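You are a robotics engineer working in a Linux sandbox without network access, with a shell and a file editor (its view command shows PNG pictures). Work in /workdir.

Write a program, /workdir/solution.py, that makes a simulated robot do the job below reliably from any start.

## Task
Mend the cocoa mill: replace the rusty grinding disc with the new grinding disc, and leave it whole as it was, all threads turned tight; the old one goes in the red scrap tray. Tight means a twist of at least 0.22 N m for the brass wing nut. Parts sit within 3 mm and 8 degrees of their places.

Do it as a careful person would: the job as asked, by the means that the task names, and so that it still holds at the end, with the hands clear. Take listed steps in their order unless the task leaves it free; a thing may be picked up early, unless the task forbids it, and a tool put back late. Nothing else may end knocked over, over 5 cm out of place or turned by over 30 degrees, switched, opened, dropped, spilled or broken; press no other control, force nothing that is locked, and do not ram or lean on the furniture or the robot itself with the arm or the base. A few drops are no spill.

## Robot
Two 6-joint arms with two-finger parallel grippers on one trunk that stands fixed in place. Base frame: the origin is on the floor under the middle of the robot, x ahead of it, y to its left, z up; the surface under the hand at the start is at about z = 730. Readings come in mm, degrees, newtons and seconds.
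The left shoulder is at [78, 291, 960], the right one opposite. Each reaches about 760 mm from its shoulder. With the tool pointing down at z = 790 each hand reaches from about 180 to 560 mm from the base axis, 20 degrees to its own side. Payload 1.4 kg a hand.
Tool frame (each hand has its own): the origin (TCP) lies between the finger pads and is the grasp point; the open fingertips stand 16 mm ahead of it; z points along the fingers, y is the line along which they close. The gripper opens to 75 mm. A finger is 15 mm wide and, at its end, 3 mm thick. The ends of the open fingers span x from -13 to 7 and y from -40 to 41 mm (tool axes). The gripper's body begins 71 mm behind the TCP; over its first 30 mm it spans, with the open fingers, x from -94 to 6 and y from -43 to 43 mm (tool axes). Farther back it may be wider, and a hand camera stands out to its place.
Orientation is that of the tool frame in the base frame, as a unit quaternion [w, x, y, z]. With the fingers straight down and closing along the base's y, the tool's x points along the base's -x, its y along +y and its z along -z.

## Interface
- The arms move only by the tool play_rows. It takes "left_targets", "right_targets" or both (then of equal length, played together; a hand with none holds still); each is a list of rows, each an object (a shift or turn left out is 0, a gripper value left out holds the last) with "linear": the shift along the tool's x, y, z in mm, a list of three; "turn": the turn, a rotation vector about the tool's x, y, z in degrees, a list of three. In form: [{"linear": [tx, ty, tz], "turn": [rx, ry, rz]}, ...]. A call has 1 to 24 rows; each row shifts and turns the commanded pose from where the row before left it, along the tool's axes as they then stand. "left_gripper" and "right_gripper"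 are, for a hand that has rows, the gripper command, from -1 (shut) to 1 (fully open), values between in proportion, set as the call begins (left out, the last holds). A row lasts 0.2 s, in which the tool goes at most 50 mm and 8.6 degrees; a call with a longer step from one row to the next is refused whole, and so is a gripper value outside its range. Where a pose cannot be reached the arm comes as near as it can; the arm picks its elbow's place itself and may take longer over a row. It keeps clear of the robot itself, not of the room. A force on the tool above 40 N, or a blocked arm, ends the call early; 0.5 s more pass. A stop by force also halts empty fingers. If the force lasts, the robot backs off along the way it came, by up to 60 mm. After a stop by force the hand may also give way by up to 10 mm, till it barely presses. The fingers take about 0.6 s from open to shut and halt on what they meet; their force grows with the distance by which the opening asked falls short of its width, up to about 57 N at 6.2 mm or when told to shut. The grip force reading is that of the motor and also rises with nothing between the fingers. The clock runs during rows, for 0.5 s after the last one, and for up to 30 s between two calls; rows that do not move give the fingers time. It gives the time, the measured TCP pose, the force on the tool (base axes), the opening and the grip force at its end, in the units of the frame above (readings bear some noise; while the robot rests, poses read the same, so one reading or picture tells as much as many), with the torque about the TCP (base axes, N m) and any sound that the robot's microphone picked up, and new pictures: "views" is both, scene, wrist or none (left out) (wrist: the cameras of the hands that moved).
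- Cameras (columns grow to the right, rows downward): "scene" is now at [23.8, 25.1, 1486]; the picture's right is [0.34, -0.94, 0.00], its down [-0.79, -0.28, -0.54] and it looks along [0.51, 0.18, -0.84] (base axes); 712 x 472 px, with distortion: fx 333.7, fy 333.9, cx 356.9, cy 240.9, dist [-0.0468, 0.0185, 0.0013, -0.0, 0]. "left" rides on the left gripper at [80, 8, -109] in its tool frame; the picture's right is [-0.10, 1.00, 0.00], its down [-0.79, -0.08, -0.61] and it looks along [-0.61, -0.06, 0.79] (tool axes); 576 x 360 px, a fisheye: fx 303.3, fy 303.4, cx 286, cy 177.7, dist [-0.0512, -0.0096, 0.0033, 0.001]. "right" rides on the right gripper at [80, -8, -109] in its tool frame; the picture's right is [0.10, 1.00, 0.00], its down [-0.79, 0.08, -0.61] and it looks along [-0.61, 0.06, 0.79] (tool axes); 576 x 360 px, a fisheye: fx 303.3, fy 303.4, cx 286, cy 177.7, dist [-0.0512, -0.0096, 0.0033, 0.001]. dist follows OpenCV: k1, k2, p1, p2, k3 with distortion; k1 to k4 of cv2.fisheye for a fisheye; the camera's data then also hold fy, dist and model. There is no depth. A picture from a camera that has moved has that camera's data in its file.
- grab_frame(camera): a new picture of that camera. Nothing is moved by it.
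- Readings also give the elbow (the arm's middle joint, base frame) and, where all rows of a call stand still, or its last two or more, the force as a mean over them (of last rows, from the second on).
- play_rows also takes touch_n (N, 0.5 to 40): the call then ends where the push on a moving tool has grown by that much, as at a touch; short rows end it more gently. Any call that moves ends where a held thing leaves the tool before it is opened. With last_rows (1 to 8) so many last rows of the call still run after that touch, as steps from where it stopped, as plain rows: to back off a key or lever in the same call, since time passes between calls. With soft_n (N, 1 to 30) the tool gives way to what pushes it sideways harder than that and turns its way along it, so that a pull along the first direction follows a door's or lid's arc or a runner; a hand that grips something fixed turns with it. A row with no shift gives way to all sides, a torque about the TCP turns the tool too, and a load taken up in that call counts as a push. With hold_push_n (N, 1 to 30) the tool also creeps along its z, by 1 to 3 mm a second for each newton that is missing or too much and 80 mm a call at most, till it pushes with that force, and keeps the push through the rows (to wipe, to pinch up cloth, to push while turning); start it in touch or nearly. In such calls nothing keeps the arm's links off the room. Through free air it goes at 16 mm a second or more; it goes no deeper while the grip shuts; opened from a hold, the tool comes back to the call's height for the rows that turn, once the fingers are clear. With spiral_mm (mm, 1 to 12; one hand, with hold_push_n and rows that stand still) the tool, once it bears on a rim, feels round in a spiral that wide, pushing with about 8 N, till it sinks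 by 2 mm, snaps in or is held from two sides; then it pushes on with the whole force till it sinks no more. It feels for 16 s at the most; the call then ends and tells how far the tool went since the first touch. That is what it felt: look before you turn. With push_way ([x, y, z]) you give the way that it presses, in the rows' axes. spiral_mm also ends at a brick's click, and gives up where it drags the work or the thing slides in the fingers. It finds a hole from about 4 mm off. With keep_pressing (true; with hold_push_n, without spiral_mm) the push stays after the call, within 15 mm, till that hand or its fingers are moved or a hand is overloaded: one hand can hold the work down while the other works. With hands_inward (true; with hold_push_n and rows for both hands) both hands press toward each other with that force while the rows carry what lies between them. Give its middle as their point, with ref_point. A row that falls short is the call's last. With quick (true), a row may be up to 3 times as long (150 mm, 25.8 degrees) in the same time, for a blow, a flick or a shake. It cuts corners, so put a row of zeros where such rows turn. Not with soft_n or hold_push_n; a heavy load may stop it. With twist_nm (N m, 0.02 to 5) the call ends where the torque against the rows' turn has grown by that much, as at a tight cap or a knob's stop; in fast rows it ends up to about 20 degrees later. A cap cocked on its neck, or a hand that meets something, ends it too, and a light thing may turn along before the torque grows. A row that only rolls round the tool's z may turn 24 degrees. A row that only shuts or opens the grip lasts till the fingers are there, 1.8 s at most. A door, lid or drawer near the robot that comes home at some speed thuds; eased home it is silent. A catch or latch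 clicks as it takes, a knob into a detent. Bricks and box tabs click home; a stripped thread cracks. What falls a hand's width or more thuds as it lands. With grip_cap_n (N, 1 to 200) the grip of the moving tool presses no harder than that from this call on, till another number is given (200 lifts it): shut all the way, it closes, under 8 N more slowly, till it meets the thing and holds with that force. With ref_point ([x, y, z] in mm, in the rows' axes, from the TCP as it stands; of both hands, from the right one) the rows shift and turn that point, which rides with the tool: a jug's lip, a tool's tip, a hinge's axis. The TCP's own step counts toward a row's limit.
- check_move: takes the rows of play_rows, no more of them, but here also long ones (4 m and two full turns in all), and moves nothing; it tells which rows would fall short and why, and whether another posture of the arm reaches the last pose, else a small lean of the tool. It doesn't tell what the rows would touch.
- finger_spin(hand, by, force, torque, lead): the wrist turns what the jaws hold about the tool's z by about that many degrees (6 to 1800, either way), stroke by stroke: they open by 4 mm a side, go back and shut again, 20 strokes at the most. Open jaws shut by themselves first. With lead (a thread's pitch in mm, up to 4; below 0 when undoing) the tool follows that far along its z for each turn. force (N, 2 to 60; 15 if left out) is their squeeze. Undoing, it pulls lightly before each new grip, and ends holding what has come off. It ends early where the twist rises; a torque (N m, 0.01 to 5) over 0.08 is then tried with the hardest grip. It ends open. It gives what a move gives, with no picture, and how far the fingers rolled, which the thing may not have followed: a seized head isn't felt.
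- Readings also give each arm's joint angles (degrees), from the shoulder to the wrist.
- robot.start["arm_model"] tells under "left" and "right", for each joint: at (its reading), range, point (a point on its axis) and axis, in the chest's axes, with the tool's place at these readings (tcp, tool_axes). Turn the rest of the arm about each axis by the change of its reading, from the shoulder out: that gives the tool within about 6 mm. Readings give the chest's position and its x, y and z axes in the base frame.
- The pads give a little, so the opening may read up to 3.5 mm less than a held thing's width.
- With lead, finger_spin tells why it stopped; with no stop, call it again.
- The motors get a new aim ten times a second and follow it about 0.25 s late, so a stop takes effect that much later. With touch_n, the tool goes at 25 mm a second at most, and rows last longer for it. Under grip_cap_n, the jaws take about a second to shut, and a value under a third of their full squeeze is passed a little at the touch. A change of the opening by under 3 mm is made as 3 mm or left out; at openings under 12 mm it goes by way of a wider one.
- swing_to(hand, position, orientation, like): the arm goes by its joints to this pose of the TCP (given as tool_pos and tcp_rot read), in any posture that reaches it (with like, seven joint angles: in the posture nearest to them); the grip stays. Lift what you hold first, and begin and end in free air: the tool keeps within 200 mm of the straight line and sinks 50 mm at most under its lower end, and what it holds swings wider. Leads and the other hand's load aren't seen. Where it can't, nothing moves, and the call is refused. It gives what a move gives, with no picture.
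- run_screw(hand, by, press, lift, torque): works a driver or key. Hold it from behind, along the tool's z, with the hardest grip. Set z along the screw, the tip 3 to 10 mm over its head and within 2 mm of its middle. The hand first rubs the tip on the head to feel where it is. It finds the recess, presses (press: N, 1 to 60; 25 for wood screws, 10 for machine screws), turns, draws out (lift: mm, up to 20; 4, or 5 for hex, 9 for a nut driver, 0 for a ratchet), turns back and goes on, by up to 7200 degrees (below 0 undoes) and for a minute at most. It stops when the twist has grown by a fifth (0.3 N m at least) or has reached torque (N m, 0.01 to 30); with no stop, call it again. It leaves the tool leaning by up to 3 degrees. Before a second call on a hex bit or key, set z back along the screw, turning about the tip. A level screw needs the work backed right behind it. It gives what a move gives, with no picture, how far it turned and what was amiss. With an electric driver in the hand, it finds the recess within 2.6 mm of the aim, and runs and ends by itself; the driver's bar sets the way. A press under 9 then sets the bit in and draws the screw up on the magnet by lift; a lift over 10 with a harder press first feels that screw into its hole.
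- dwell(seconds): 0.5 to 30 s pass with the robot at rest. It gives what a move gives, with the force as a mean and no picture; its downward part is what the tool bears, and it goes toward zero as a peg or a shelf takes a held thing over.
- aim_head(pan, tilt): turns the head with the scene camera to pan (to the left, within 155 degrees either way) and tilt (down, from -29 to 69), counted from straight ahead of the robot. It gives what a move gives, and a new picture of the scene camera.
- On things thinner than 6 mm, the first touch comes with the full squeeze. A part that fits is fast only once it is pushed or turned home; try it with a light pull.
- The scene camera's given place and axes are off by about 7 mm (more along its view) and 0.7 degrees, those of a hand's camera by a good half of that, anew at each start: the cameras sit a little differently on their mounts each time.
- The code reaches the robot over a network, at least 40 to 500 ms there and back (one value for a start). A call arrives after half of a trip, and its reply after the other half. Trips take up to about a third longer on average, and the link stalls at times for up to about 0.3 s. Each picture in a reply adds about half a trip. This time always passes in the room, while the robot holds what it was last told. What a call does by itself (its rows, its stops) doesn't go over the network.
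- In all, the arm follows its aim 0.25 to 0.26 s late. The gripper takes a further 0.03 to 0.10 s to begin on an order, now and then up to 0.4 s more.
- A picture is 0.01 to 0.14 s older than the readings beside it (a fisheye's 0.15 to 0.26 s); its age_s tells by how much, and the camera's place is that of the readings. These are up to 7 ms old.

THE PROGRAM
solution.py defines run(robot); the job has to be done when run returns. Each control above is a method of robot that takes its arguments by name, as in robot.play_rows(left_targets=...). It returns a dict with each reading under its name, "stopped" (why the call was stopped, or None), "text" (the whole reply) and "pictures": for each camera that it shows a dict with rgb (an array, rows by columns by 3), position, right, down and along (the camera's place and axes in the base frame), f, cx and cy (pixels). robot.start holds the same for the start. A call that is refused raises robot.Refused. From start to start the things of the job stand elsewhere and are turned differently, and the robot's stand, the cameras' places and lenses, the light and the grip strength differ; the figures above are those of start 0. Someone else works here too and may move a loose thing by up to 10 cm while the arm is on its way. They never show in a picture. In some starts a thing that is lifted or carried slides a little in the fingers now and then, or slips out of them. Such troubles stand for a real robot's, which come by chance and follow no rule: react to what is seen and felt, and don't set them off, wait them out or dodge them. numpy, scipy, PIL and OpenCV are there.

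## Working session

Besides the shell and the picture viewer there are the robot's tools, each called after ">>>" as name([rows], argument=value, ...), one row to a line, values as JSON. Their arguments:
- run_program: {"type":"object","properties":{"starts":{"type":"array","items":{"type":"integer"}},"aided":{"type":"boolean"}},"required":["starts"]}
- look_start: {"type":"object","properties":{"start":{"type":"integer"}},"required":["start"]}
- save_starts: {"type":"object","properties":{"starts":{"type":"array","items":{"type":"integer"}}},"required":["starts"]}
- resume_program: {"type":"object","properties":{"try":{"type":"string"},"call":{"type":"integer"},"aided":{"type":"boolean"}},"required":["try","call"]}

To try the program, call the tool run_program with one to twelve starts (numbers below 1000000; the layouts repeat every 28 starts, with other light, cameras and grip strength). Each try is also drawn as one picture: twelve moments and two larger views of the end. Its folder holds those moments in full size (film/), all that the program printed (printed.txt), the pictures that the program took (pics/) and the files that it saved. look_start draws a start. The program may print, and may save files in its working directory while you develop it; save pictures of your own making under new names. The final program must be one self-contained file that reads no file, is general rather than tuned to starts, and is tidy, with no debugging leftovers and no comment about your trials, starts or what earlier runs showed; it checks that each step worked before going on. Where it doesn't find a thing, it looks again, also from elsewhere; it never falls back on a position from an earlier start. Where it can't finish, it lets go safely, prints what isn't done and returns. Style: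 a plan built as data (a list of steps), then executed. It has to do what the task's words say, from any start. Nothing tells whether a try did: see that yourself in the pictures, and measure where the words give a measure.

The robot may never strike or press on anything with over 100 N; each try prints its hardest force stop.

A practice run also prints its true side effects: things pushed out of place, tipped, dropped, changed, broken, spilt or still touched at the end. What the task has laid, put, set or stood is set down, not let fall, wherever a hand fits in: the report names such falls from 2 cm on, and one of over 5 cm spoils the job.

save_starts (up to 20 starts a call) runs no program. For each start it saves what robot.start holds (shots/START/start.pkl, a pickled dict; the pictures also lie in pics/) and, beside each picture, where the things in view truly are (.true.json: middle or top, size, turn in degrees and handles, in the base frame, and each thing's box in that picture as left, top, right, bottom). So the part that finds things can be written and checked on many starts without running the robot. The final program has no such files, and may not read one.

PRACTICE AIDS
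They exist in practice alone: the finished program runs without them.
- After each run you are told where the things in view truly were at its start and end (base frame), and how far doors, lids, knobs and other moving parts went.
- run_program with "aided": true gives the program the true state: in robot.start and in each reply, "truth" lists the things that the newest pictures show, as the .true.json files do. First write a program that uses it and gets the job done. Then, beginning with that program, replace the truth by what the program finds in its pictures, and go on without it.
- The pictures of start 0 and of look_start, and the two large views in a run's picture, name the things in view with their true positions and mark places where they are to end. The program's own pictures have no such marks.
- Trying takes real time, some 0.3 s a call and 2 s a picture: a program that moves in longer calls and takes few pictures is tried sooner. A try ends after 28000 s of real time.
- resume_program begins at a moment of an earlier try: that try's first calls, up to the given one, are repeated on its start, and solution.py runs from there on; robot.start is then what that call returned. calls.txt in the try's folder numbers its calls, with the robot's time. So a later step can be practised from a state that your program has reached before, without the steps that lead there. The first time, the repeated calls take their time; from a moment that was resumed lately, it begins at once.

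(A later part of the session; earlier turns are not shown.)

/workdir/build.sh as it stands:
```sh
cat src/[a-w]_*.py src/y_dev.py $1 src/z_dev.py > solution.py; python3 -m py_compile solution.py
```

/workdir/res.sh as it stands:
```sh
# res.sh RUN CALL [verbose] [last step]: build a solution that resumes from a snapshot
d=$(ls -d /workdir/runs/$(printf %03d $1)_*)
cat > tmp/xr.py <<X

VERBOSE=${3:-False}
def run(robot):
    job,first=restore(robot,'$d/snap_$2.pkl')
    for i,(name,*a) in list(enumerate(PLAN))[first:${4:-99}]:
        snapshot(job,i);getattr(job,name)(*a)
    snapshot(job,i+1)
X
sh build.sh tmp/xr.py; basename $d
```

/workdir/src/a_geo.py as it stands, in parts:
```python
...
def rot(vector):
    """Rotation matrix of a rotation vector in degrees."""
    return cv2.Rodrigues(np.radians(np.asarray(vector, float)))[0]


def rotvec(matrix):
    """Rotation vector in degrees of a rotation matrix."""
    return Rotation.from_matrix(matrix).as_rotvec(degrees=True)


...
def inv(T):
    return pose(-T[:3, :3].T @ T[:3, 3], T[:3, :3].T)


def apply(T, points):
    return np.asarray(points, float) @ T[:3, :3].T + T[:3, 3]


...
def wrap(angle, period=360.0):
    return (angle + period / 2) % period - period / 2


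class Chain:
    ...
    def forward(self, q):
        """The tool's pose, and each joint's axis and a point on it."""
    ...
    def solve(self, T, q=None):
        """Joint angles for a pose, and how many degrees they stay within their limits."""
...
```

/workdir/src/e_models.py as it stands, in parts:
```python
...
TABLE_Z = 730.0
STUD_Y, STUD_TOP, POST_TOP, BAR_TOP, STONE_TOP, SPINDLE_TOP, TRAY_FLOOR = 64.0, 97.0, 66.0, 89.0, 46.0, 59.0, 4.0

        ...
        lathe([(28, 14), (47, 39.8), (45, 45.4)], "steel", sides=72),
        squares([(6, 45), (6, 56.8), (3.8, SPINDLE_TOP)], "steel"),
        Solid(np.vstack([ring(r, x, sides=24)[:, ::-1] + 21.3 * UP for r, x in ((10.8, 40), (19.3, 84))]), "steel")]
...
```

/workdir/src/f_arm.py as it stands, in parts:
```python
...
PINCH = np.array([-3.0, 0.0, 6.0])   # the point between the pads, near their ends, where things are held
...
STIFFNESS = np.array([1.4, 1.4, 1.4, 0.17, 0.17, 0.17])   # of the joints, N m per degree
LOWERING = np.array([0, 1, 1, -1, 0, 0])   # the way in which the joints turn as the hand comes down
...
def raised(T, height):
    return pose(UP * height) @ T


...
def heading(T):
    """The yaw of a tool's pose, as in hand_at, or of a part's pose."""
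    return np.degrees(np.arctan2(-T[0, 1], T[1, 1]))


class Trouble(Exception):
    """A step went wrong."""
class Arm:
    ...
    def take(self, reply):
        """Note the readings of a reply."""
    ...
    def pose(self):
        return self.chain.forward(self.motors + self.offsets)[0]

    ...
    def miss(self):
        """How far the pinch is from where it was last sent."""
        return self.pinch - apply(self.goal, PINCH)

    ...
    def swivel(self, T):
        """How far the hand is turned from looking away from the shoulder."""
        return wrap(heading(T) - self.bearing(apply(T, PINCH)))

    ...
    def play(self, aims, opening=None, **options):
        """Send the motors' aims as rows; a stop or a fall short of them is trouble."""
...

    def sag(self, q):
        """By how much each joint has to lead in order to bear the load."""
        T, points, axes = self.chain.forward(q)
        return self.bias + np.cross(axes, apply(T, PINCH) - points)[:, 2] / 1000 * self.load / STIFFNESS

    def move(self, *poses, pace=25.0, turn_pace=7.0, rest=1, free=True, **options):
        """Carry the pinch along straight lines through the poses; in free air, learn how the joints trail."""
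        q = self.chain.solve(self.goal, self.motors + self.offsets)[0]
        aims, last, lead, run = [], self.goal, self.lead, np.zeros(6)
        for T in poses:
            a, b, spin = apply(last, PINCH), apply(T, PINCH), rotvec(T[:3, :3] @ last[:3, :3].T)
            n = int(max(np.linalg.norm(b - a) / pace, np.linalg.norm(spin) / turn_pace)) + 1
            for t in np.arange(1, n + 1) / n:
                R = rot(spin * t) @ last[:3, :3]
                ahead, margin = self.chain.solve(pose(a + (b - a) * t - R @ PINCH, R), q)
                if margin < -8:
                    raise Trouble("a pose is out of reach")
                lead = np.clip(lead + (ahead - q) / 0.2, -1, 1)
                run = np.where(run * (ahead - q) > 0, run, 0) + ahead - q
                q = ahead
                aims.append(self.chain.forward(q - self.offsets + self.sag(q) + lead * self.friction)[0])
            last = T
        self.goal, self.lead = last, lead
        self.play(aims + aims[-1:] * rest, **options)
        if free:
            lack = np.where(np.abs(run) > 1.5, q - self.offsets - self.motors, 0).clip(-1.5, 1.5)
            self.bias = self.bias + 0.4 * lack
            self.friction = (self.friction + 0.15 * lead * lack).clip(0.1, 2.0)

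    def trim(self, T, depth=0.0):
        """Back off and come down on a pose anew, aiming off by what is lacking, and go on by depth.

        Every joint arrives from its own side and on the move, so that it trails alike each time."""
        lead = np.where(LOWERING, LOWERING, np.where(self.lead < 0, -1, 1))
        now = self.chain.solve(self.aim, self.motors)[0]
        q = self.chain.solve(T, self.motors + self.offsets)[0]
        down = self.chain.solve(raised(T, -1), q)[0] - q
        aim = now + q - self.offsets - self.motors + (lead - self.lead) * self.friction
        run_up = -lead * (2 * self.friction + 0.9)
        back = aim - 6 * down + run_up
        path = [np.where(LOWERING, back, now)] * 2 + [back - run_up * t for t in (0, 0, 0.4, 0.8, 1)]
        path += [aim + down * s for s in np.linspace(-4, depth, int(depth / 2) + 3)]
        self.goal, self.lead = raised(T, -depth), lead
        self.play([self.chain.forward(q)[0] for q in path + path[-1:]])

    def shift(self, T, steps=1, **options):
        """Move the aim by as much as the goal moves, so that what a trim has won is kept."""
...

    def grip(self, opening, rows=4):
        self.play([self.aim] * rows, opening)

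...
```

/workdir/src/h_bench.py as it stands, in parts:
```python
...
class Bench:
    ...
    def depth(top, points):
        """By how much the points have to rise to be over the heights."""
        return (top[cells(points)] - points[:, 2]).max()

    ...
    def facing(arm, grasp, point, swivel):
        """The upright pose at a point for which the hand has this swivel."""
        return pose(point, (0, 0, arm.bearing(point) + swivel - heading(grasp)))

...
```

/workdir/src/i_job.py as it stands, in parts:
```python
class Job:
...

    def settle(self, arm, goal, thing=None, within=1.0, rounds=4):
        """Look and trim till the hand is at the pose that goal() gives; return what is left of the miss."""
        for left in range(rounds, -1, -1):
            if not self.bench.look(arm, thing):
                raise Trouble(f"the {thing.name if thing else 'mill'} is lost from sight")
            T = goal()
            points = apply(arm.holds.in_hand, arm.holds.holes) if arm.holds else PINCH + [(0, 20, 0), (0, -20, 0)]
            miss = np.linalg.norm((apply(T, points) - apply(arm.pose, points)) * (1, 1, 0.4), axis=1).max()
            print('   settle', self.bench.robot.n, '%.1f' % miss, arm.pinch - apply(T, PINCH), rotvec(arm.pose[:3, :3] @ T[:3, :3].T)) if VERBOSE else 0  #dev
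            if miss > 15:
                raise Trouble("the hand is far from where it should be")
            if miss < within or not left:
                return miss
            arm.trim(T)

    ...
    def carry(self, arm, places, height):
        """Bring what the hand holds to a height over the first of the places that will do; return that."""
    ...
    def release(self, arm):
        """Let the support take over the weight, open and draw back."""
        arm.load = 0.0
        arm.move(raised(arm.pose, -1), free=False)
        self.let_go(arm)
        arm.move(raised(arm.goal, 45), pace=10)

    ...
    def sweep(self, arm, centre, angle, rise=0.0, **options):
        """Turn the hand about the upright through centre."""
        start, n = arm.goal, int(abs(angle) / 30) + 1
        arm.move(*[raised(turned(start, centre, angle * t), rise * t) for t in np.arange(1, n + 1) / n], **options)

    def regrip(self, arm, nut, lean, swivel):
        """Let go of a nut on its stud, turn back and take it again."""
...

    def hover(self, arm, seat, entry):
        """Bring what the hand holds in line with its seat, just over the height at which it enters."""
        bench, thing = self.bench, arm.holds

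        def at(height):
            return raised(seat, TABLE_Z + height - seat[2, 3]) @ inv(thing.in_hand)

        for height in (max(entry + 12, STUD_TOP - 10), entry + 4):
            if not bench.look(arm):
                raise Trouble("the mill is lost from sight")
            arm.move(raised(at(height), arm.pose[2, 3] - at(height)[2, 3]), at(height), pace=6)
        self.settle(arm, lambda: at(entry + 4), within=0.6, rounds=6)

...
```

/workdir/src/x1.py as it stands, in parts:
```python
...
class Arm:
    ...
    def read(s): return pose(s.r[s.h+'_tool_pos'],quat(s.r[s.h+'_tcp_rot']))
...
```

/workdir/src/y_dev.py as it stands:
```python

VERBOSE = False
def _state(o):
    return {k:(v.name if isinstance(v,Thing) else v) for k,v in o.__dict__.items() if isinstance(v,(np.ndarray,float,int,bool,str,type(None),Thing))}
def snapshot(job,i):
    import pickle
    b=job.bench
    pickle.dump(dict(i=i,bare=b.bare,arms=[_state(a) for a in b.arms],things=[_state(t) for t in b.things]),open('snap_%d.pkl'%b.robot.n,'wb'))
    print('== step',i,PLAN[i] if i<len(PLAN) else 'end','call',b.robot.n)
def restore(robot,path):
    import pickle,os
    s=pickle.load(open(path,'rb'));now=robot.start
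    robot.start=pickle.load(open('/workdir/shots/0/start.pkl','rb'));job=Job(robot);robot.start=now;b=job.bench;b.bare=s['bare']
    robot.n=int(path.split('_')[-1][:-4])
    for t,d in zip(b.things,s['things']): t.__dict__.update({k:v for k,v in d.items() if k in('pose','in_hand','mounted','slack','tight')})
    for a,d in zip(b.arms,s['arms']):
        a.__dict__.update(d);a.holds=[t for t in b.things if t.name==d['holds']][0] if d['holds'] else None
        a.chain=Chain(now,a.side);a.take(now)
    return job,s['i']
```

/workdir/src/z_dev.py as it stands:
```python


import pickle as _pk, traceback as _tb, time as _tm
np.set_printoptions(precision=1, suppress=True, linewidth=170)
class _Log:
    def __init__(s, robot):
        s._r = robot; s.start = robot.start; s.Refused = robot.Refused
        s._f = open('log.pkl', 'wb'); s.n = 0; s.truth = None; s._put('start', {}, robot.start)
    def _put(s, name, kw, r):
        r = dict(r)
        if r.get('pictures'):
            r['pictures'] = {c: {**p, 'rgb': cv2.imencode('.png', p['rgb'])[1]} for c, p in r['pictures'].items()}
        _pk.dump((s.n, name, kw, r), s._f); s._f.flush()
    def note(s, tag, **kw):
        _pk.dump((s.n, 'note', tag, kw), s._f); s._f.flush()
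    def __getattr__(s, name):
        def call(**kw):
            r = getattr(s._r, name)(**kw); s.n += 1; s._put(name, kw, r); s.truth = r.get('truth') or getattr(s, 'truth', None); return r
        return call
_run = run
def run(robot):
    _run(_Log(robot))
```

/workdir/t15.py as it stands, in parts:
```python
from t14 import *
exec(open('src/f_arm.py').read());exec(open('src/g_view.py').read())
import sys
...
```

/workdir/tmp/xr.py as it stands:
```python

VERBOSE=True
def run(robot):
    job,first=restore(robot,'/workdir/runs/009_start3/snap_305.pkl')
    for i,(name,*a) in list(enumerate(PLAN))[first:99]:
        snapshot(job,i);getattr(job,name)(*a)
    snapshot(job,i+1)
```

>>> resume_program(try="011_start3", call=341, aided=true)

```text
start 3: the program ran to its end; ended at 895 s after 95 calls; force stops 0; side effects: mill disc is still touched; picture: runs/012_start3/film.png
truly, at the start (base frame, mm): new grinding disc middle [547.0, -132.0, 742.0], turned 78.0 degrees; mill bridge middle [390.0, 11.0, 819.0], turned -90.0 degrees; brass wing nut middle [390.0, 75.0, 830.0], turned -90.0 degrees; brass wing nut middle [390.0, -53.0, 830.0], turned -90.0 degrees; rusty grinding disc middle [390.0, 11.0, 788.0], turned -90.0 degrees; red scrap tray top [390.0, 186.0, 734.0], turned -90.0 degrees; pink gift box front wall middle [241.0, -464.0, 731.0], turned to 0.0 degrees (shut 90.0, open 0.0); pink gift box middle [320.0, -464.0, 731.0], turned -90.0 degrees; pink gift box left front ear middle [242.0, -357.0, 731.0], turned to -0.0 degrees (shut 90.0, open 0.0); red scrap tray middle [390.0, 186.0, 741.0], turned -90.0 degrees; pink gift box left outer wall middle [320.0, -352.0, 731.0], turned to -0.0 degrees (shut 90.0, open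 0.0); pink gift box right front ear middle [242.0, -571.0, 731.0], turned to -0.0 degrees (shut 90.0, open 0.0); pink gift box back wall middle [400.0, -464.0, 731.0], turned to -0.0 degrees (shut 90.0, open 0.0); pink gift box right outer wall middle [320.0, -576.0, 731.0], turned to -0.0 degrees (shut 90.0, open 0.0); pink gift box left wall top middle [320.0, -324.0, 731.0], turned to 0.0 degrees (shut 90.0, open 0.0); pink gift box right wall top middle [320.0, -604.0, 731.0], turned to 0.0 degrees (shut 90.0, open 0.0)
truly, at the end (base frame, mm): new grinding disc middle [390.0, 11.0, 788.0], turned 94.0 degrees; mill bridge middle [336.0, -134.0, 753.0], turned -14.0 degrees; brass wing nut middle [269.0, -13.0, 741.0], turned -146.0 degrees; brass wing nut middle [267.0, 61.0, 741.0], turned 150.0 degrees; rusty grinding disc middle [388.0, 183.0, 746.0], turned -67.0 degrees; red scrap tray top [390.0, 186.0, 734.0], turned -90.0 degrees; red scrap tray middle [390.0, 186.0, 741.0], turned -90.0 degrees; amaranth bar middle [430.0, -229.0, 739.0], turned -173.0 degrees; quince paste middle [290.0, -219.0, 739.0], turned 174.0 degrees; pink gift box left inner wall middle [320.0, -296.0, 731.0], turned to 0.0 degrees (shut 90.0, open 0.0); cocoa mill leaflet middle [731.0, 27.0, 863.0], turned -92.0 degrees; pink gift box left wall top middle [320.0, -324.0, 731.0], turned to 0.0 degrees (shut 90.0, open 0.0); pink gift box left back ear middle [398.0, -357.0, 731.0], turned to 0.0 degrees (shut 90.0, open 0.0); pink gift box left outer wall middle [320.0, -352.0, 731.0], turned to -0.0 degrees (shut 90.0, open 0.0); pink gift box left lid wing middle [480.0, -367.0, 731.0], turned to 0.0 degrees (shut 90.0, open 0.0)
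truly, parts that move: pink gift box front wall turns from 90 (shut) to 0 (open) degrees: 0 at the start, 0 to 0 on the way, 0 at the end; pink gift box left front ear turns from 90 (shut) to 0 (open) degrees: -0 at the start, -0 to -0 on the way, -0 at the end; pink gift box left outer wall turns from 90 (shut) to 0 (open) degrees: -0 at the start, -0 to -0 on the way, -0 at the end; pink gift box right front ear turns from 90 (shut) to 0 (open) degrees: -0 at the start, -0 to -0 on the way, -0 at the end; pink gift box back wall turns from 90 (shut) to 0 (open) degrees: -0 at the start, -0 to -0 on the way, -0 at the end; pink gift box right outer wall turns from 90 (shut) to 0 (open) degrees: -0 at the start, -0 to -0 on the way, -0 at the end; pink gift box left wall top turns from 90 (shut) to 0 (open) degrees: 0 at the start, 0 to 0 on the way, 0 at the end; pink gift box right wall top turns from 90 (shut) to 0 (open) degrees: 0 at the start, 0 to 0 on the way, 0 at the end
 1.2  0.5]
  spot new disc 0.77 0.49 [ 550.6 -124.4  730.8]
   settle 358 3.2 [2.7 1.4 0.2] [ 0.1 -0.6 -0.4]
  spot new disc 0.74 0.48 [ 550.2 -122.   729.7]
   settle 360 1.0 [ 1.  -0.3 -0.1] [0.1 0.1 0. ]
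   settle 371 1.7 [-1.7  0.8  1.2] [-0.3 -0.6  0.8]
   settle 373 0.5 [ 0.5  0.2 -0.2] [ 0.1  0.1 -0.2]
   settle 375 3.9 [-0.2 -3.5 -3.3] [-0.4  1.   0.1]
   settle 377 3.0 [0.8 2.2 3.2] [ 1.1 -0.7 -0.1]
   settle 379 0.5 [0.5 0.2 0.1] [-0.2  0.  -0.1]
381 peck 40 [-0.3  0.  59.7] tilt [0.1 0. ] yaw 51.5 F [1.3 0.  5.4] Tz 0.08 lag [ 0.3  0.7  0.3 -2.   0.5  0.4]
     [390.0, 11.0, 801.0] 129.0
   settle 384 2.7 [-1.3 -1.7 -3.3] [-0.8  0.5 -0.5]
   settle 386 2.3 [0.7 1.8 1.1] [ 1.  -0.8  0. ]
   settle 388 1.5 [1.1 1.1 0.1] [-0.1  0.2  0. ]
   settle 390 1.2 [-1.  -0.5 -0.6] [-0.2 -0.  -0.1]
392 peck 25 [ 0.1 -0.  59.1] tilt [-0.1 -0. ] yaw 37.8 F [ 0.4 -0.5  4.8] Tz 0.04 lag [ 0.1  0.5  0.3 -1.9  0.1  0.4]
     [390.0, 11.0, 801.0] 116.0
   settle 395 2.3 [-0.  -0.1 -5.7] [ 0.2 -0.2 -0.3]
   settle 397 1.0 [-0.5 -0.1  2.2] [ 0.2 -0.2 -0.4]
   settle 399 1.9 [1.2 1.4 0.6] [ 0.2 -0.1 -0.1]
   settle 401 1.5 [-1.4 -0.2  0.1] [-0.2  0.1  0.4]
403 peck 15 [ 0.1 -0.1 58.3] tilt [-0. -0.] yaw 26.9 F [ 0.6 -0.2  3.9] Tz 0.04 lag [ 0.2  0.6  0.  -2.1  0.5  0.6]
     [390.0, 11.0, 800.0] 105.0
   settle 406 3.5 [-2.3 -2.1 -3.4] [-0.2  0.1 -0.3]
   settle 408 2.2 [1.2 1.6 1. ] [ 0.6 -0.1 -0.3]
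   settle 410 0.7 [-0.5  0.5 -0.4] [-0.2  0.   0.3]
   settle 412 0.6 [-0.   0.6 -0. ] [-0.2  0.2 -0. ]
414 peck 10 [ 0.1 -0.1 58. ] tilt [ 0.2 -0.2] yaw 21.3 F [-0.2 -0.7  3.3] Tz -0.01 lag [ 0.2  0.4  0.2 -2.   0.4  0.3]
     [390.0, 11.0, 799.0] 100.0
   settle 417 3.9 [-3.1 -1.5 -3.2] [-0.2  0.5 -0.4]
   settle 419 2.1 [1.1 1.5 0.1] [ 0.3 -0.5  0.1]
   settle 421 0.4 [ 0.2 -0.1  0.8] [ 0.   0.2 -0.2]
423 peck 6 [ 0.1 -0.  57.6] tilt [-0.3 -0.4] yaw 17.7 F [ 0.9 -0.3  4.1] Tz 0.03 lag [ 0.1  0.5  0.  -1.9  0.2  0.3]
     [390.0, 11.0, 799.0] 97.0
   settle 426 4.1 [-3.5 -0.9 -3.3] [-0.3  0.6  0. ]
   settle 428 1.6 [0.8 1.2 1. ] [ 0.3 -0.1 -0.5]
   settle 430 1.0 [ 0.9 -0.1 -0. ] [-0.  -0.3  0.2]
   settle 432 0.3 [-0.3 -0.   0.5] [-0.1 -0.1 -0.1]
434 peck 3 [-0.2 -0.2 51.9] tilt [0.1 0. ] yaw 14.9 F [-0.7 -0.6 -0.5] Tz 0.02 lag [ 0.1  0.  -0.3 -1.   0.3  0.5]
     [390.0, 11.0, 793.0] 94.0
436 home [ 0.1  0.2 46.6] tilt [ 0.2 -0.2] yaw 15.0 F [ 0.1 -0.6  5. ] Tz 0.08 lag [ 0.   0.6  0.1 -1.9  0.2  0.4]
     [390.0, 11.0, 788.0] 94.0
== step 6 ('fit_bridge',) call 436
```

```bash
cd /workdir && python3 - <<'E'
s=open('src/f_arm.py').read()
a=s.index('    def trim(self, T, depth');b=s.index('    def grip(self')
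s=s[:a]+'''    def trim(self, T, depth=0.0):
        """Back off and come down on a pose anew, aiming off by what was lacking, and go on by depth.

        Every joint arrives from its own side and on the move, so that it trails alike each time."""
        now = self.chain.solve(self.aim, self.motors)[0]
        q = self.chain.solve(self.goal, self.motors + self.offsets)[0]
        self.bias = self.bias + now - self.aim_for(q, self.lead) + 0.7 * (q - self.offsets - self.motors)
        self.goal, self.lead = raised(T, -depth), np.where(LOWERING, LOWERING, np.where(self.lead < 0, -1, 1))
        q = self.chain.solve(T, q)[0]
        down = self.chain.solve(raised(T, -1), q)[0] - q
        aim, run_up = self.aim_for(q, self.lead), -self.lead * (2 * self.friction + 0.9)
        back = aim - 6 * down + run_up
        path = [np.where(LOWERING, back, now)] * 2 + [back - run_up * t for t in (0, 0, 0.4, 0.8, 1)]
        path += [aim + down * s for s in np.linspace(-4, depth, int(depth / 2) + 3)]
        self.play([self.chain.forward(q)[0] for q in path + path[-1:]])

'''+s[b:]
a=s.index('    def sag(self, q):');b=s.index('    def move(self')
s=s[:a]+'''    def aim_for(self, q, lead):
        """The motors' aims that bring the joints to q, with the load, when they arrive from the side of lead."""
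        T, points, axes = self.chain.forward(q)
        sag = np.cross(axes, apply(T, PINCH) - points)[:, 2] / 1000 * self.load / STIFFNESS
        return q - self.offsets + self.bias + sag + lead * self.friction

'''+s[b:]
s=s.replace("self.chain.forward(q - self.offsets + self.sag(q) + lead * self.friction)[0]","self.chain.forward(self.aim_for(q, lead))[0]")
open('src/f_arm.py','w').write(s)
s=open('src/e_models.py').read()
s=s.replace("46.0, 59.0, 4.0","46.0, 60.0, 4.0").replace("(6, 56.8), (3.8, SPINDLE_TOP)","(6, 57.3), (3.6, SPINDLE_TOP - 0.5)")
open('src/e_models.py','w').write(s)
s=open('src/i_job.py').read()
a=s.index('    def hover(self')
s=s[:a]+'''    def foot(self, arm):
        """Where the foot of what the hand holds is, in the mill's frame."""
        return (inv(self.bench.mill.pose) @ arm.pose @ arm.holds.in_hand)[:3, 3]

    def offer(self, arm, seat, entry):
        """Line what the hand holds up with its seat, and bring it down over the height at which it enters."""
        bench, thing = self.bench, arm.holds

        def at(height):
            return raised(seat, TABLE_Z + height - seat[2, 3]) @ inv(thing.in_hand)

        if self.foot(arm)[2] > entry + 25:
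            self.look(arm)
            height = max(entry + 15, STUD_TOP - 10)
            arm.move(raised(at(height), arm.pose[2, 3] - at(height)[2, 3]), at(height), pace=6)
        self.look(arm)
        arm.move(at(entry + 12), at(entry + 5), pace=4, rest=2)
        self.settle(arm, lambda: at(entry + 5), within=0.9, rounds=5, least=1)
        arm.trim(at(entry + 5), 13)

    def look(self, arm, thing=None):
        if not self.bench.look(arm, thing):
            raise Trouble(f"the {thing.name if thing else 'mill'} is not to be seen where it was")

    def report(self, arm, tag, look=True):  #dev
        if look: self.bench.look(arm)  #dev
        P = inv(self.bench.mill.pose) @ arm.pose @ arm.holds.in_hand; lag = arm.chain.solve(arm.aim, arm.motors)[0] - arm.motors - arm.bias  #dev
        t = [t for t in self.bench.robot.truth or [] if look and t['name'].split()[-1] == arm.holds.name.split()[-1] and 'rusty' not in t['name']]  #dev
        t = min(t, key=lambda t: np.linalg.norm(t['centre'] - arm.pinch)) if t else None  #dev
        print(self.bench.robot.n, tag, P[:3, 3], 'tilt', rotvec(P[:3, :3] @ rot((0, 0, -heading(P))))[:2], 'yaw %.1f' % heading(P), 'F', arm.force, 'Tz %.2f' % arm.torque[2], 'lag6 %.2f' % lag[5], t and (t['centre'], t['yaw'], t['tilt']) or '')  #dev

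    def on_spindle(self, arm, thing, grasp):
        point = self.bench.at(0, STONE_TOP)[:3, 3]
        return [[self.bench.facing(arm, grasp, point, swivel) for swivel in (50, -50)]]

    def fit_new_disc(self):
        bench = self.bench
        arm = self.take(bench.new, self.on_spindle)
        seat = self.carry(arm, self.on_spindle, STUD_TOP + 18 - STONE_TOP)
        self.offer(arm, seat, SPINDLE_TOP)
        self.report(arm, 'down')
        arm.load = 0.0
        for i in range(22):
            if self.foot(arm)[2] < SPINDLE_TOP - 5:
                break
            self.sweep(arm, seat[:3, 3], -5, turn_pace=1.5, free=False)
            self.report(arm, 'turn', i % 5 == 0)
        self.report(arm, 'in')
        arm.goal = arm.pose
        arm.move(raised(arm.goal, -12), pace=3, free=False)
        self.report(arm, 'home')
        self.release(arm)
        bench.new.pose, bench.new.mounted = seat, True
        bench.look(arm, bench.new)
        print(bench.new.pose[:3, 3], bench.sight_score)

    def on_posts(self, arm, thing, grasp):
        return [[self.bench.at(0, POST_TOP)]]

    def fit_bridge(self):
        bench = self.bench
        arm = self.take(bench.bridge, self.on_posts)
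        seat = self.carry(arm, self.on_posts, STUD_TOP + 25 - POST_TOP)
        self.offer(arm, seat, STUD_TOP)
        self.report(arm, 'down')
        for i in range(7):
            arm.move(raised(arm.goal, -8), pace=3, free=False)
            self.report(arm, 'down')
            if arm.miss[2] > 9:
                break
        self.release(arm)
        bench.bridge.pose, bench.bridge.mounted = seat, True
        bench.look(arm, bench.bridge)
        print(bench.bridge.pose[:3, 3], bench.sight_score)

    def fit_nut(self, number):
        bench = self.bench
        nut, point = bench.nuts[number], bench.at((STUD_Y, -STUD_Y)[number], STUD_TOP)[:3, 3]

        def on_stud(arm, thing, grasp):
            return [[bench.facing(arm, grasp, point, swivel) for swivel in (90, 0, -90)]]

        arm = self.take(nut, on_stud)
        seat = self.carry(arm, on_stud, 25)
        self.offer(arm, seat, STUD_TOP)
        self.report(arm, 'down')
        snapshot(self, 7)
        for i in range(6):
            self.sweep(arm, point, -30, free=False)
            self.report(arm, 'turn')
        arm.move(raised(arm.pose, 7), rest=2, free=False)
        self.report(arm, 'pull')
'''
s=s.replace("def settle(self, arm, goal, thing=None, within=1.0, rounds=4):","def settle(self, arm, goal, thing=None, within=1.0, rounds=4, least=0):")
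s=s.replace("if miss < within or not left:","if miss < within and rounds - left >= least or not left:")
open('src/i_job.py','w').write(s)
E
sh res.sh 11 341 True
```

```text
011_start3
```

>>> resume_program(try="011_start3", call=341, aided=true)

```text
start 3: the program ran to its end; ended at 1009 s after 160 calls; force stops 0; side effects: mill nut1 is still touched; picture: runs/013_start3/film.png
truly, at the start (base frame, mm): new grinding disc middle [547.0, -132.0, 742.0], turned 78.0 degrees; mill bridge middle [390.0, 11.0, 819.0], turned -90.0 degrees; brass wing nut middle [390.0, 75.0, 830.0], turned -90.0 degrees; brass wing nut middle [390.0, -53.0, 830.0], turned -90.0 degrees; rusty grinding disc middle [390.0, 11.0, 788.0], turned -90.0 degrees; red scrap tray top [390.0, 186.0, 734.0], turned -90.0 degrees; pink gift box front wall middle [241.0, -464.0, 731.0], turned to 0.0 degrees (shut 90.0, open 0.0); pink gift box middle [320.0, -464.0, 731.0], turned -90.0 degrees; pink gift box left front ear middle [242.0, -357.0, 731.0], turned to -0.0 degrees (shut 90.0, open 0.0); red scrap tray middle [390.0, 186.0, 741.0], turned -90.0 degrees; pink gift box left outer wall middle [320.0, -352.0, 731.0], turned to -0.0 degrees (shut 90.0, open 0.0); pink gift box right front ear middle [242.0, -571.0, 731.0], turned to -0.0 degrees (shut 90.0, open 0.0); pink gift box back wall middle [400.0, -464.0, 731.0], turned to -0.0 degrees (shut 90.0, open 0.0); pink gift box right outer wall middle [320.0, -576.0, 731.0], turned to -0.0 degrees (shut 90.0, open 0.0); pink gift box left wall top middle [320.0, -324.0, 731.0], turned to 0.0 degrees (shut 90.0, open 0.0); pink gift box right wall top middle [320.0, -604.0, 731.0], turned to 0.0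 degrees (shut 90.0, open 0.0)
truly, at the end (base frame, mm): new grinding disc middle [390.0, 11.0, 788.0], turned 88.0 degrees; mill bridge middle [390.0, 11.0, 819.0], turned -91.0 degrees; brass wing nut middle [390.0, 75.0, 837.0], turned 149.0 degrees; brass wing nut middle [267.0, 61.0, 741.0], turned 150.0 degrees; rusty grinding disc middle [388.0, 183.0, 746.0], turned -67.0 degrees; red scrap tray top [390.0, 186.0, 734.0], turned -90.0 degrees; red scrap tray middle [390.0, 186.0, 741.0], turned -90.0 degrees; pink gift box left front ear middle [242.0, -357.0, 731.0], turned to -0.0 degrees (shut 90.0, open 0.0); pink gift box front wall middle [241.0, -464.0, 731.0], turned to 0.0 degrees (shut 90.0, open 0.0); pink gift box left outer wall middle [320.0, -352.0, 731.0], turned to -0.0 degrees (shut 90.0, open 0.0); pink gift box middle [320.0, -464.0, 731.0], turned -90.0 degrees; pink gift box left wall top middle [320.0, -324.0, 731.0], turned to 0.0 degrees (shut 90.0, open 0.0); pink gift box left inner wall middle [320.0, -296.0, 731.0], turned to 0.0 degrees (shut 90.0, open 0.0); pink gift box left back ear middle [398.0, -357.0, 731.0], turned to 0.0 degrees (shut 90.0, open 0.0); pink gift box back wall middle [400.0, -464.0, 731.0], turned to -0.0 degrees (shut 90.0, open 0.0); quince paste middle [290.0, -219.0, 739.0], turned 174.0 degrees
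truly, parts that move: pink gift box front wall turns from 90 (shut) to 0 (open) degrees: 0 at the start, 0 to 0 on the way, 0 at the end; pink gift box left front ear turns from 90 (shut) to 0 (open) degrees: -0 at the start, -0 to -0 on the way, -0 at the end; pink gift box left outer wall turns from 90 (shut) to 0 (open) degrees: -0 at the start, -0 to -0 on the way, -0 at the end; pink gift box right front ear turns from 90 (shut) to 0 (open) degrees: -0 at the start, -0 to -0 on the way, -0 at the end; pink gift box back wall turns from 90 (shut) to 0 (open) degrees: -0 at the start, -0 to -0 on the way, -0 at the end; pink gift box right outer wall turns from 90 (shut) to 0 (open) degrees: -0 at the start, -0 to -0 on the way, -0 at the end; pink gift box left wall top turns from 90 (shut) to 0 (open) degrees: 0 at the start, 0 to 0 on the way, 0 at the end; pink gift box right wall top turns from 90 (shut) to 0 (open) degrees: 0 at the start, 0 to 0 on the way, 0 at the end
.3]
   settle 421 1.0 [-0.2 -0.8 -1.2] [-0.   0.3  0.2]
   settle 431 2.7 [1.6 0.1 2.9] [ 0.1 -0.1 -0.6]
   settle 433 2.3 [0.8 1.  4. ] [ 0.5 -0.2  0.2]
   settle 435 0.7 [ 0.4 -0.2  1.2] [ 0.1 -0.1  0. ]
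437 down [ 1.1  0.  90.6] tilt [ 0.  -0.6] yaw 0.0 F [0.6 0.5 0.1] Tz 0.10 lag6 0.58 ([389.0, 11.0, 844.0], -90.0, 1)
439 down [ 1.3 -0.2 81.9] tilt [-0.2 -0.6] yaw -0.2 F [ 0.4 -0.6 -0.6] Tz 0.03 lag6 0.58 ([389.0, 11.0, 835.0], -90.0, 1)
441 down [ 1.5 -0.7 73. ] tilt [-0.3 -0.9] yaw -0.2 F [ 1.2  0.7 -0.4] Tz 0.09 lag6 0.55 ([389.0, 10.0, 827.0], -90.0, 2)
443 down [ 1.5 -0.9 66.2] tilt [-0.3 -0.8] yaw -0.1 F [0.9 0.  0. ] Tz 0.06 lag6 0.51 ([390.0, 10.0, 820.0], -90.0, 2)
445 down [ 1.4 -0.3 65.3] tilt [ 0.1 -0.1] yaw -0.3 F [2.5 1.7 6. ] Tz 0.00 lag6 0.52 ([390.0, 11.0, 819.0], -91.0, 1)
447 down [ 1.5 -0.1 65.2] tilt [0.1 0.6] yaw -0.2 F [3.5 2.5 8.7] Tz 0.02 lag6 0.54 ([390.0, 11.0, 819.0], -91.0, 0)
[393.7  20.2 796.1] 0.637654205709211
== step 7 ('fit_nut', 0) call 451
 take first wing nut left swivel -0 lean 10
   settle 462 5.2 [-4.7  1.1 -4. ] [ 0.7  0.  -0.1]
   settle 464 1.9 [ 1.2 -0.3  0.6] [-0.   0.1  2.2]
   settle 466 2.4 [ 1.3  1.9 -1. ] [ 0.2 -0.5  0.4]
   settle 468 1.2 [ 0.7  0.9 -0.9] [ 0.1 -0.3 -0.1]
   settle 479 3.1 [-1.9  1.7 -3.7] [0.9 0.3 0.4]
   settle 481 2.3 [ 1.6 -1.2  1.7] [-0.6 -0.2 -0.3]
   settle 483 1.8 [ 1.7 -0.3  1.2] [-0.4  0.   0.3]
   settle 485 0.3 [-0.3  0.2 -0. ] [ 0.1 -0.4 -0.3]
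487 down [-0.6 64.1 97.2] tilt [ 0.4 -0.6] yaw 57.3 F [ 2.3 -2.9  8.6] Tz -0.02 lag6 0.70 ([390.0, 75.0, 838.0], -31.0, 0)
== step 7 ('fit_nut', 0) call 487
489 turn [-0.8 64.1 97.1] tilt [-0.2 -0.9] yaw 28.6 F [ 4.  -3.2  5.2] Tz 0.10 lag6 -0.66 ([390.0, 75.0, 838.0], -61.0, 0)
491 turn [-0.6 64.1 96.7] tilt [-0.2 -0.9] yaw -0.3 F [ 4.1 -4.   2.5] Tz 0.08 lag6 -1.11 ([390.0, 75.0, 838.0], -91.0, 0)
493 turn [-0.2 64.1 96.2] tilt [-0. -1.] yaw -31.1 F [ 4.7 -2.5  2.4] Tz 0.10 lag6 -0.84 ([390.0, 75.0, 837.0], -121.0, 0)
495 turn [-0.3 64.2 96. ] tilt [-0.5  0. ] yaw -60.1 F [ 5.7 -3.4  2.3] Tz 0.13 lag6 -1.18 ([390.0, 75.0, 837.0], -151.0, 0)
497 turn [-0.5 64.4 95.8] tilt [-0.8  0.4] yaw -90.7 F [ 3.9 -1.2  2.6] Tz 0.14 lag6 -1.39 ([390.0, 75.0, 837.0], 179.0, 0)
499 turn [-0.2 64.1 95.8] tilt [-1.6  1.5] yaw -120.8 F [-7.9  5.8 -0.7] Tz 0.05 lag6 -1.29 ([390.0, 75.0, 837.0], 149.0, 0)
501 pull [-0.7 63.7 96.7] tilt [-1.6  1. ] yaw -120.6 F [ 0.2  3.3 -8.8] Tz -0.04 lag6 1.00 ([390.0, 75.0, 837.0], 149.0, 0)
== step 8 end call 501
```

```bash
cd /workdir && cut -c1-170 runs/013_*/printed.txt
```

```text
== step 5 ('fit_new_disc',) call 341
 take new disc right swivel 0 lean 17
   settle 352 2.0 [-1.8 -0.2  2.2] [ 0.5 -0.6  0. ]
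  spot new disc 0.75 0.49 [ 550.4 -122.9  728.7]
   settle 354 2.2 [1.8 0.6 2.5] [ 0.5 -0.2 -0.1]
  spot new disc 0.71 0.46 [ 550.3 -121.3  726.3]
   settle 356 3.3 [-3.2 -0.3 -0.2] [0.  0.4 0.5]
  spot new disc 0.76 0.47 [ 551.7 -127.4  736.4]
   settle 358 1.8 [-1.4 -1.   0.8] [-0.5  0.9 -0. ]
  spot new disc 0.75 0.49 [ 551.7 -128.6  738.1]
   settle 360 0.7 [-0.6 -0.1  0.3] [-0.1 -0.1 -0.2]
   settle 371 2.1 [1.7 0.2 1. ] [-0.4 -1.   0.5]
   settle 373 1.4 [-1.3  0.6  0.3] [ 0.  -0.2 -0.2]
   settle 375 1.1 [0.6 0.8 1.5] [0.  0.1 0.4]
   settle 377 1.0 [-0.8  0.2 -1.3] [-0.3  0.2  0.1]
   settle 379 1.4 [ 1.  -0.9  0.3] [ 0.  -0.1 -0.3]
   settle 381 0.5 [0.3 0.3 0.6] [ 0.1  0.  -0.2]
383 down [-0.2 -0.3 59.6] tilt [-0.1 -0.5] yaw 73.9 F [ 0.9 -0.6  4.6] Tz 0.04 lag6 -0.71 ([390.0, 11.0, 801.0], 153.0, 0)
385 turn [-0.2 -0.3 59.6] tilt [ 0.2 -0.2] yaw 69.1 F [2.8 1.6 3.2] Tz 0.09 lag6 0.62 ([390.0, 11.0, 801.0], 148.0, 0)
386 turn [-0.2 -0.3 60.1] tilt [ 0. -0.] yaw 64.0 F [4.6 2.3 4.8] Tz 0.09 lag6 0.50 
387 turn [-0.  -0.4 60.2] tilt [-0.  0.] yaw 59.0 F [4.3 2.6 4.1] Tz 0.11 lag6 0.51 
388 turn [-0.1 -0.1 60.1] tilt [ 0.2 -0.1] yaw 53.6 F [5.3 2.4 3. ] Tz 0.10 lag6 0.17 
389 turn [ 0.  -0.1 60.2] tilt [ 0.2 -0.1] yaw 49.1 F [3.6 3.9 3.6] Tz 0.08 lag6 0.63 
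391 turn [-0.  -0.  59.2] tilt [0.5 0.1] yaw 44.0 F [3.3 2.1 4.9] Tz 0.06 lag6 0.66 ([390.0, 11.0, 801.0], 123.0, 0)
392 turn [-0.1  0.1 59.1] tilt [0.3 0.1] yaw 39.0 F [4.  3.4 5.1] Tz 0.09 lag6 0.57 
393 turn [-0.4 -0.1 58.8] tilt [0.5 0.1] yaw 33.8 F [ 1.3 -0.9  0.8] Tz 0.12 lag6 0.43 
394 turn [-0.3 -0.1 58.5] tilt [ 0.5 -0. ] yaw 29.0 F [2.3 1.6 3.6] Tz 0.05 lag6 0.64 
395 turn [-0.4  0.1 58.1] tilt [ 0.5 -0.2] yaw 23.8 F [2.3 0.6 1.9] Tz 0.06 lag6 0.35 
397 turn [-0.1 -0.1 57.9] tilt [ 0.8 -0.2] yaw 18.8 F [ 1.8 -0.6  0.2] Tz 0.04 lag6 0.37 ([390.0, 11.0, 799.0], 98.0, 1)
398 turn [-0.2 -0.4 56. ] tilt [ 0.9 -0.1] yaw 14.0 F [ 0.3 -1.5 -0.8] Tz 0.04 lag6 0.62 
399 turn [-0.6 -0.9 51.9] tilt [ 0.7 -0. ] yaw 9.2 F [-3.8 -3.9 -2.4] Tz 0.08 lag6 0.78 
400 in [-0.7 -0.5 52.2] tilt [0.8 0.2] yaw 9.1 F [-3.8 -3.9 -2.4] Tz 0.08 lag6 0.78 ([390.0, 10.0, 793.0], 88.0, 1)
402 home [-0.9 -0.6 46.9] tilt [-0.1  0.3] yaw 8.8 F [2.2 0.7 8.1] Tz 0.04 lag6 0.57 ([390.0, 11.0, 788.0], 88.0, 0)
[393.7  20.2 776.8] 0.5568266096451784
== step 6 ('fit_bridge',) call 406
 take bridge right swivel 44 lean 10
   settle 417 5.0 [-4.9 -0.1 -2.3] [-0.8  0.4  0.2]
   settle 419 3.4 [ 0.3 -3.2 -1.8] [-0.5  0.  -0.3]
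   settle 421 1.0 [-0.2 -0.8 -1.2] [-0.   0.3  0.2]
   settle 431 2.7 [1.6 0.1 2.9] [ 0.1 -0.1 -0.6]
   settle 433 2.3 [0.8 1.  4. ] [ 0.5 -0.2  0.2]
   settle 435 0.7 [ 0.4 -0.2  1.2] [ 0.1 -0.1  0. ]
437 down [ 1.1  0.  90.6] tilt [ 0.  -0.6] yaw 0.0 F [0.6 0.5 0.1] Tz 0.10 lag6 0.58 ([389.0, 11.0, 844.0], -90.0, 1)
439 down [ 1.3 -0.2 81.9] tilt [-0.2 -0.6] yaw -0.2 F [ 0.4 -0.6 -0.6] Tz 0.03 lag6 0.58 ([389.0, 11.0, 835.0], -90.0, 1)
441 down [ 1.5 -0.7 73. ] tilt [-0.3 -0.9] yaw -0.2 F [ 1.2  0.7 -0.4] Tz 0.09 lag6 0.55 ([389.0, 10.0, 827.0], -90.0, 2)
443 down [ 1.5 -0.9 66.2] tilt [-0.3 -0.8] yaw -0.1 F [0.9 0.  0. ] Tz 0.06 lag6 0.51 ([390.0, 10.0, 820.0], -90.0, 2)
445 down [ 1.4 -0.3 65.3] tilt [ 0.1 -0.1] yaw -0.3 F [2.5 1.7 6. ] Tz 0.00 lag6 0.52 ([390.0, 11.0, 819.0], -91.0, 1)
447 down [ 1.5 -0.1 65.2] tilt [0.1 0.6] yaw -0.2 F [3.5 2.5 8.7] Tz 0.02 lag6 0.54 ([390.0, 11.0, 819.0], -91.0, 0)
[393.7  20.2 796.1] 0.637654205709211
== step 7 ('fit_nut', 0) call 451
 take first wing nut left swivel -0 lean 10
   settle 462 5.2 [-4.7  1.1 -4. ] [ 0.7  0.  -0.1]
   settle 464 1.9 [ 1.2 -0.3  0.6] [-0.   0.1  2.2]
   settle 466 2.4 [ 1.3  1.9 -1. ] [ 0.2 -0.5  0.4]
   settle 468 1.2 [ 0.7  0.9 -0.9] [ 0.1 -0.3 -0.1]
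   settle 479 3.1 [-1.9  1.7 -3.7] [0.9 0.3 0.4]
   settle 481 2.3 [ 1.6 -1.2  1.7] [-0.6 -0.2 -0.3]
   settle 483 1.8 [ 1.7 -0.3  1.2] [-0.4  0.   0.3]
   settle 485 0.3 [-0.3  0.2 -0. ] [ 0.1 -0.4 -0.3]
487 down [-0.6 64.1 97.2] tilt [ 0.4 -0.6] yaw 57.3 F [ 2.3 -2.9  8.6] Tz -0.02 lag6 0.70 ([390.0, 75.0, 838.0], -31.0, 0)
== step 7 ('fit_nut', 0) call 487
489 turn [-0.8 64.1 97.1] tilt [-0.2 -0.9] yaw 28.6 F [ 4.  -3.2  5.2] Tz 0.10 lag6 -0.66 ([390.0, 75.0, 838.0], -61.0, 0)
491 turn [-0.6 64.1 96.7] tilt [-0.2 -0.9] yaw -0.3 F [ 4.1 -4.   2.5] Tz 0.08 lag6 -1.11 ([390.0, 75.0, 838.0], -91.0, 0)
493 turn [-0.2 64.1 96.2] tilt [-0. -1.] yaw -31.1 F [ 4.7 -2.5  2.4] Tz 0.10 lag6 -0.84 ([390.0, 75.0, 837.0], -121.0, 0)
495 turn [-0.3 64.2 96. ] tilt [-0.5  0. ] yaw -60.1 F [ 5.7 -3.4  2.3] Tz 0.13 lag6 -1.18 ([390.0, 75.0, 837.0], -151.0, 0)
497 turn [-0.5 64.4 95.8] tilt [-0.8  0.4] yaw -90.7 F [ 3.9 -1.2  2.6] Tz 0.14 lag6 -1.39 ([390.0, 75.0, 837.0], 179.0, 0)
499 turn [-0.2 64.1 95.8] tilt [-1.6  1.5] yaw -120.8 F [-7.9  5.8 -0.7] Tz 0.05 lag6 -1.29 ([390.0, 75.0, 837.0], 149.0, 0)
501 pull [-0.7 63.7 96.7] tilt [-1.6  1. ] yaw -120.6 F [ 0.2  3.3 -8.8] Tz -0.04 lag6 1.00 ([390.0, 75.0, 837.0], 149.0, 0)
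== step 8 end call 501
```

```bash
cd /workdir && cat > tmp/x7.py <<'E'

VERBOSE=False
def run(robot):
    job,first=restore(robot,'/workdir/runs/013_start3/snap_501.pkl');self=job
    bench = self.bench;arm=bench.arms[0];nut=arm.holds;lean=10
    nut.mounted=True;nut.pose=pose(bench.at(STUD_Y,96)[:3,3],(0,0,heading(nut.pose)))
    arm.move(raised(arm.goal,-7),free=False)
    done=False
    for k in range(16):
        self.regrip(arm,nut,lean,90)
        self.report(arm,'regrip %d %.1f'%(k,nut.pose[2,3]-730))
        if k>=8: snapshot(job,7)
        if k<8:
            self.sweep(arm,nut.pose[:3,3],-90-arm.swivel(arm.goal),-0.6,free=False);continue
        T=[]
        while arm.swivel(arm.goal)>-88:
            self.sweep(arm,nut.pose[:3,3],-6,0,turn_pace=1.5,free=False)
            T.append('%.2f/%.1f'%(arm.torque[2],wrap(heading(arm.pose)-heading(arm.goal))))
            if arm.torque[2]>0.25: done=True;break
        print(' '.join(T))
        if done: break
    snapshot(job,7)
    for i in range(12):
        self.report(arm,'tight',i%3==0)
        if arm.torque[2]>0.6: break
        self.sweep(arm,nut.pose[:3,3],-1.5,0,turn_pace=1,free=False)
    snapshot(job,7)
E
sh build.sh tmp/x7.py
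```

```text
(no output)
```

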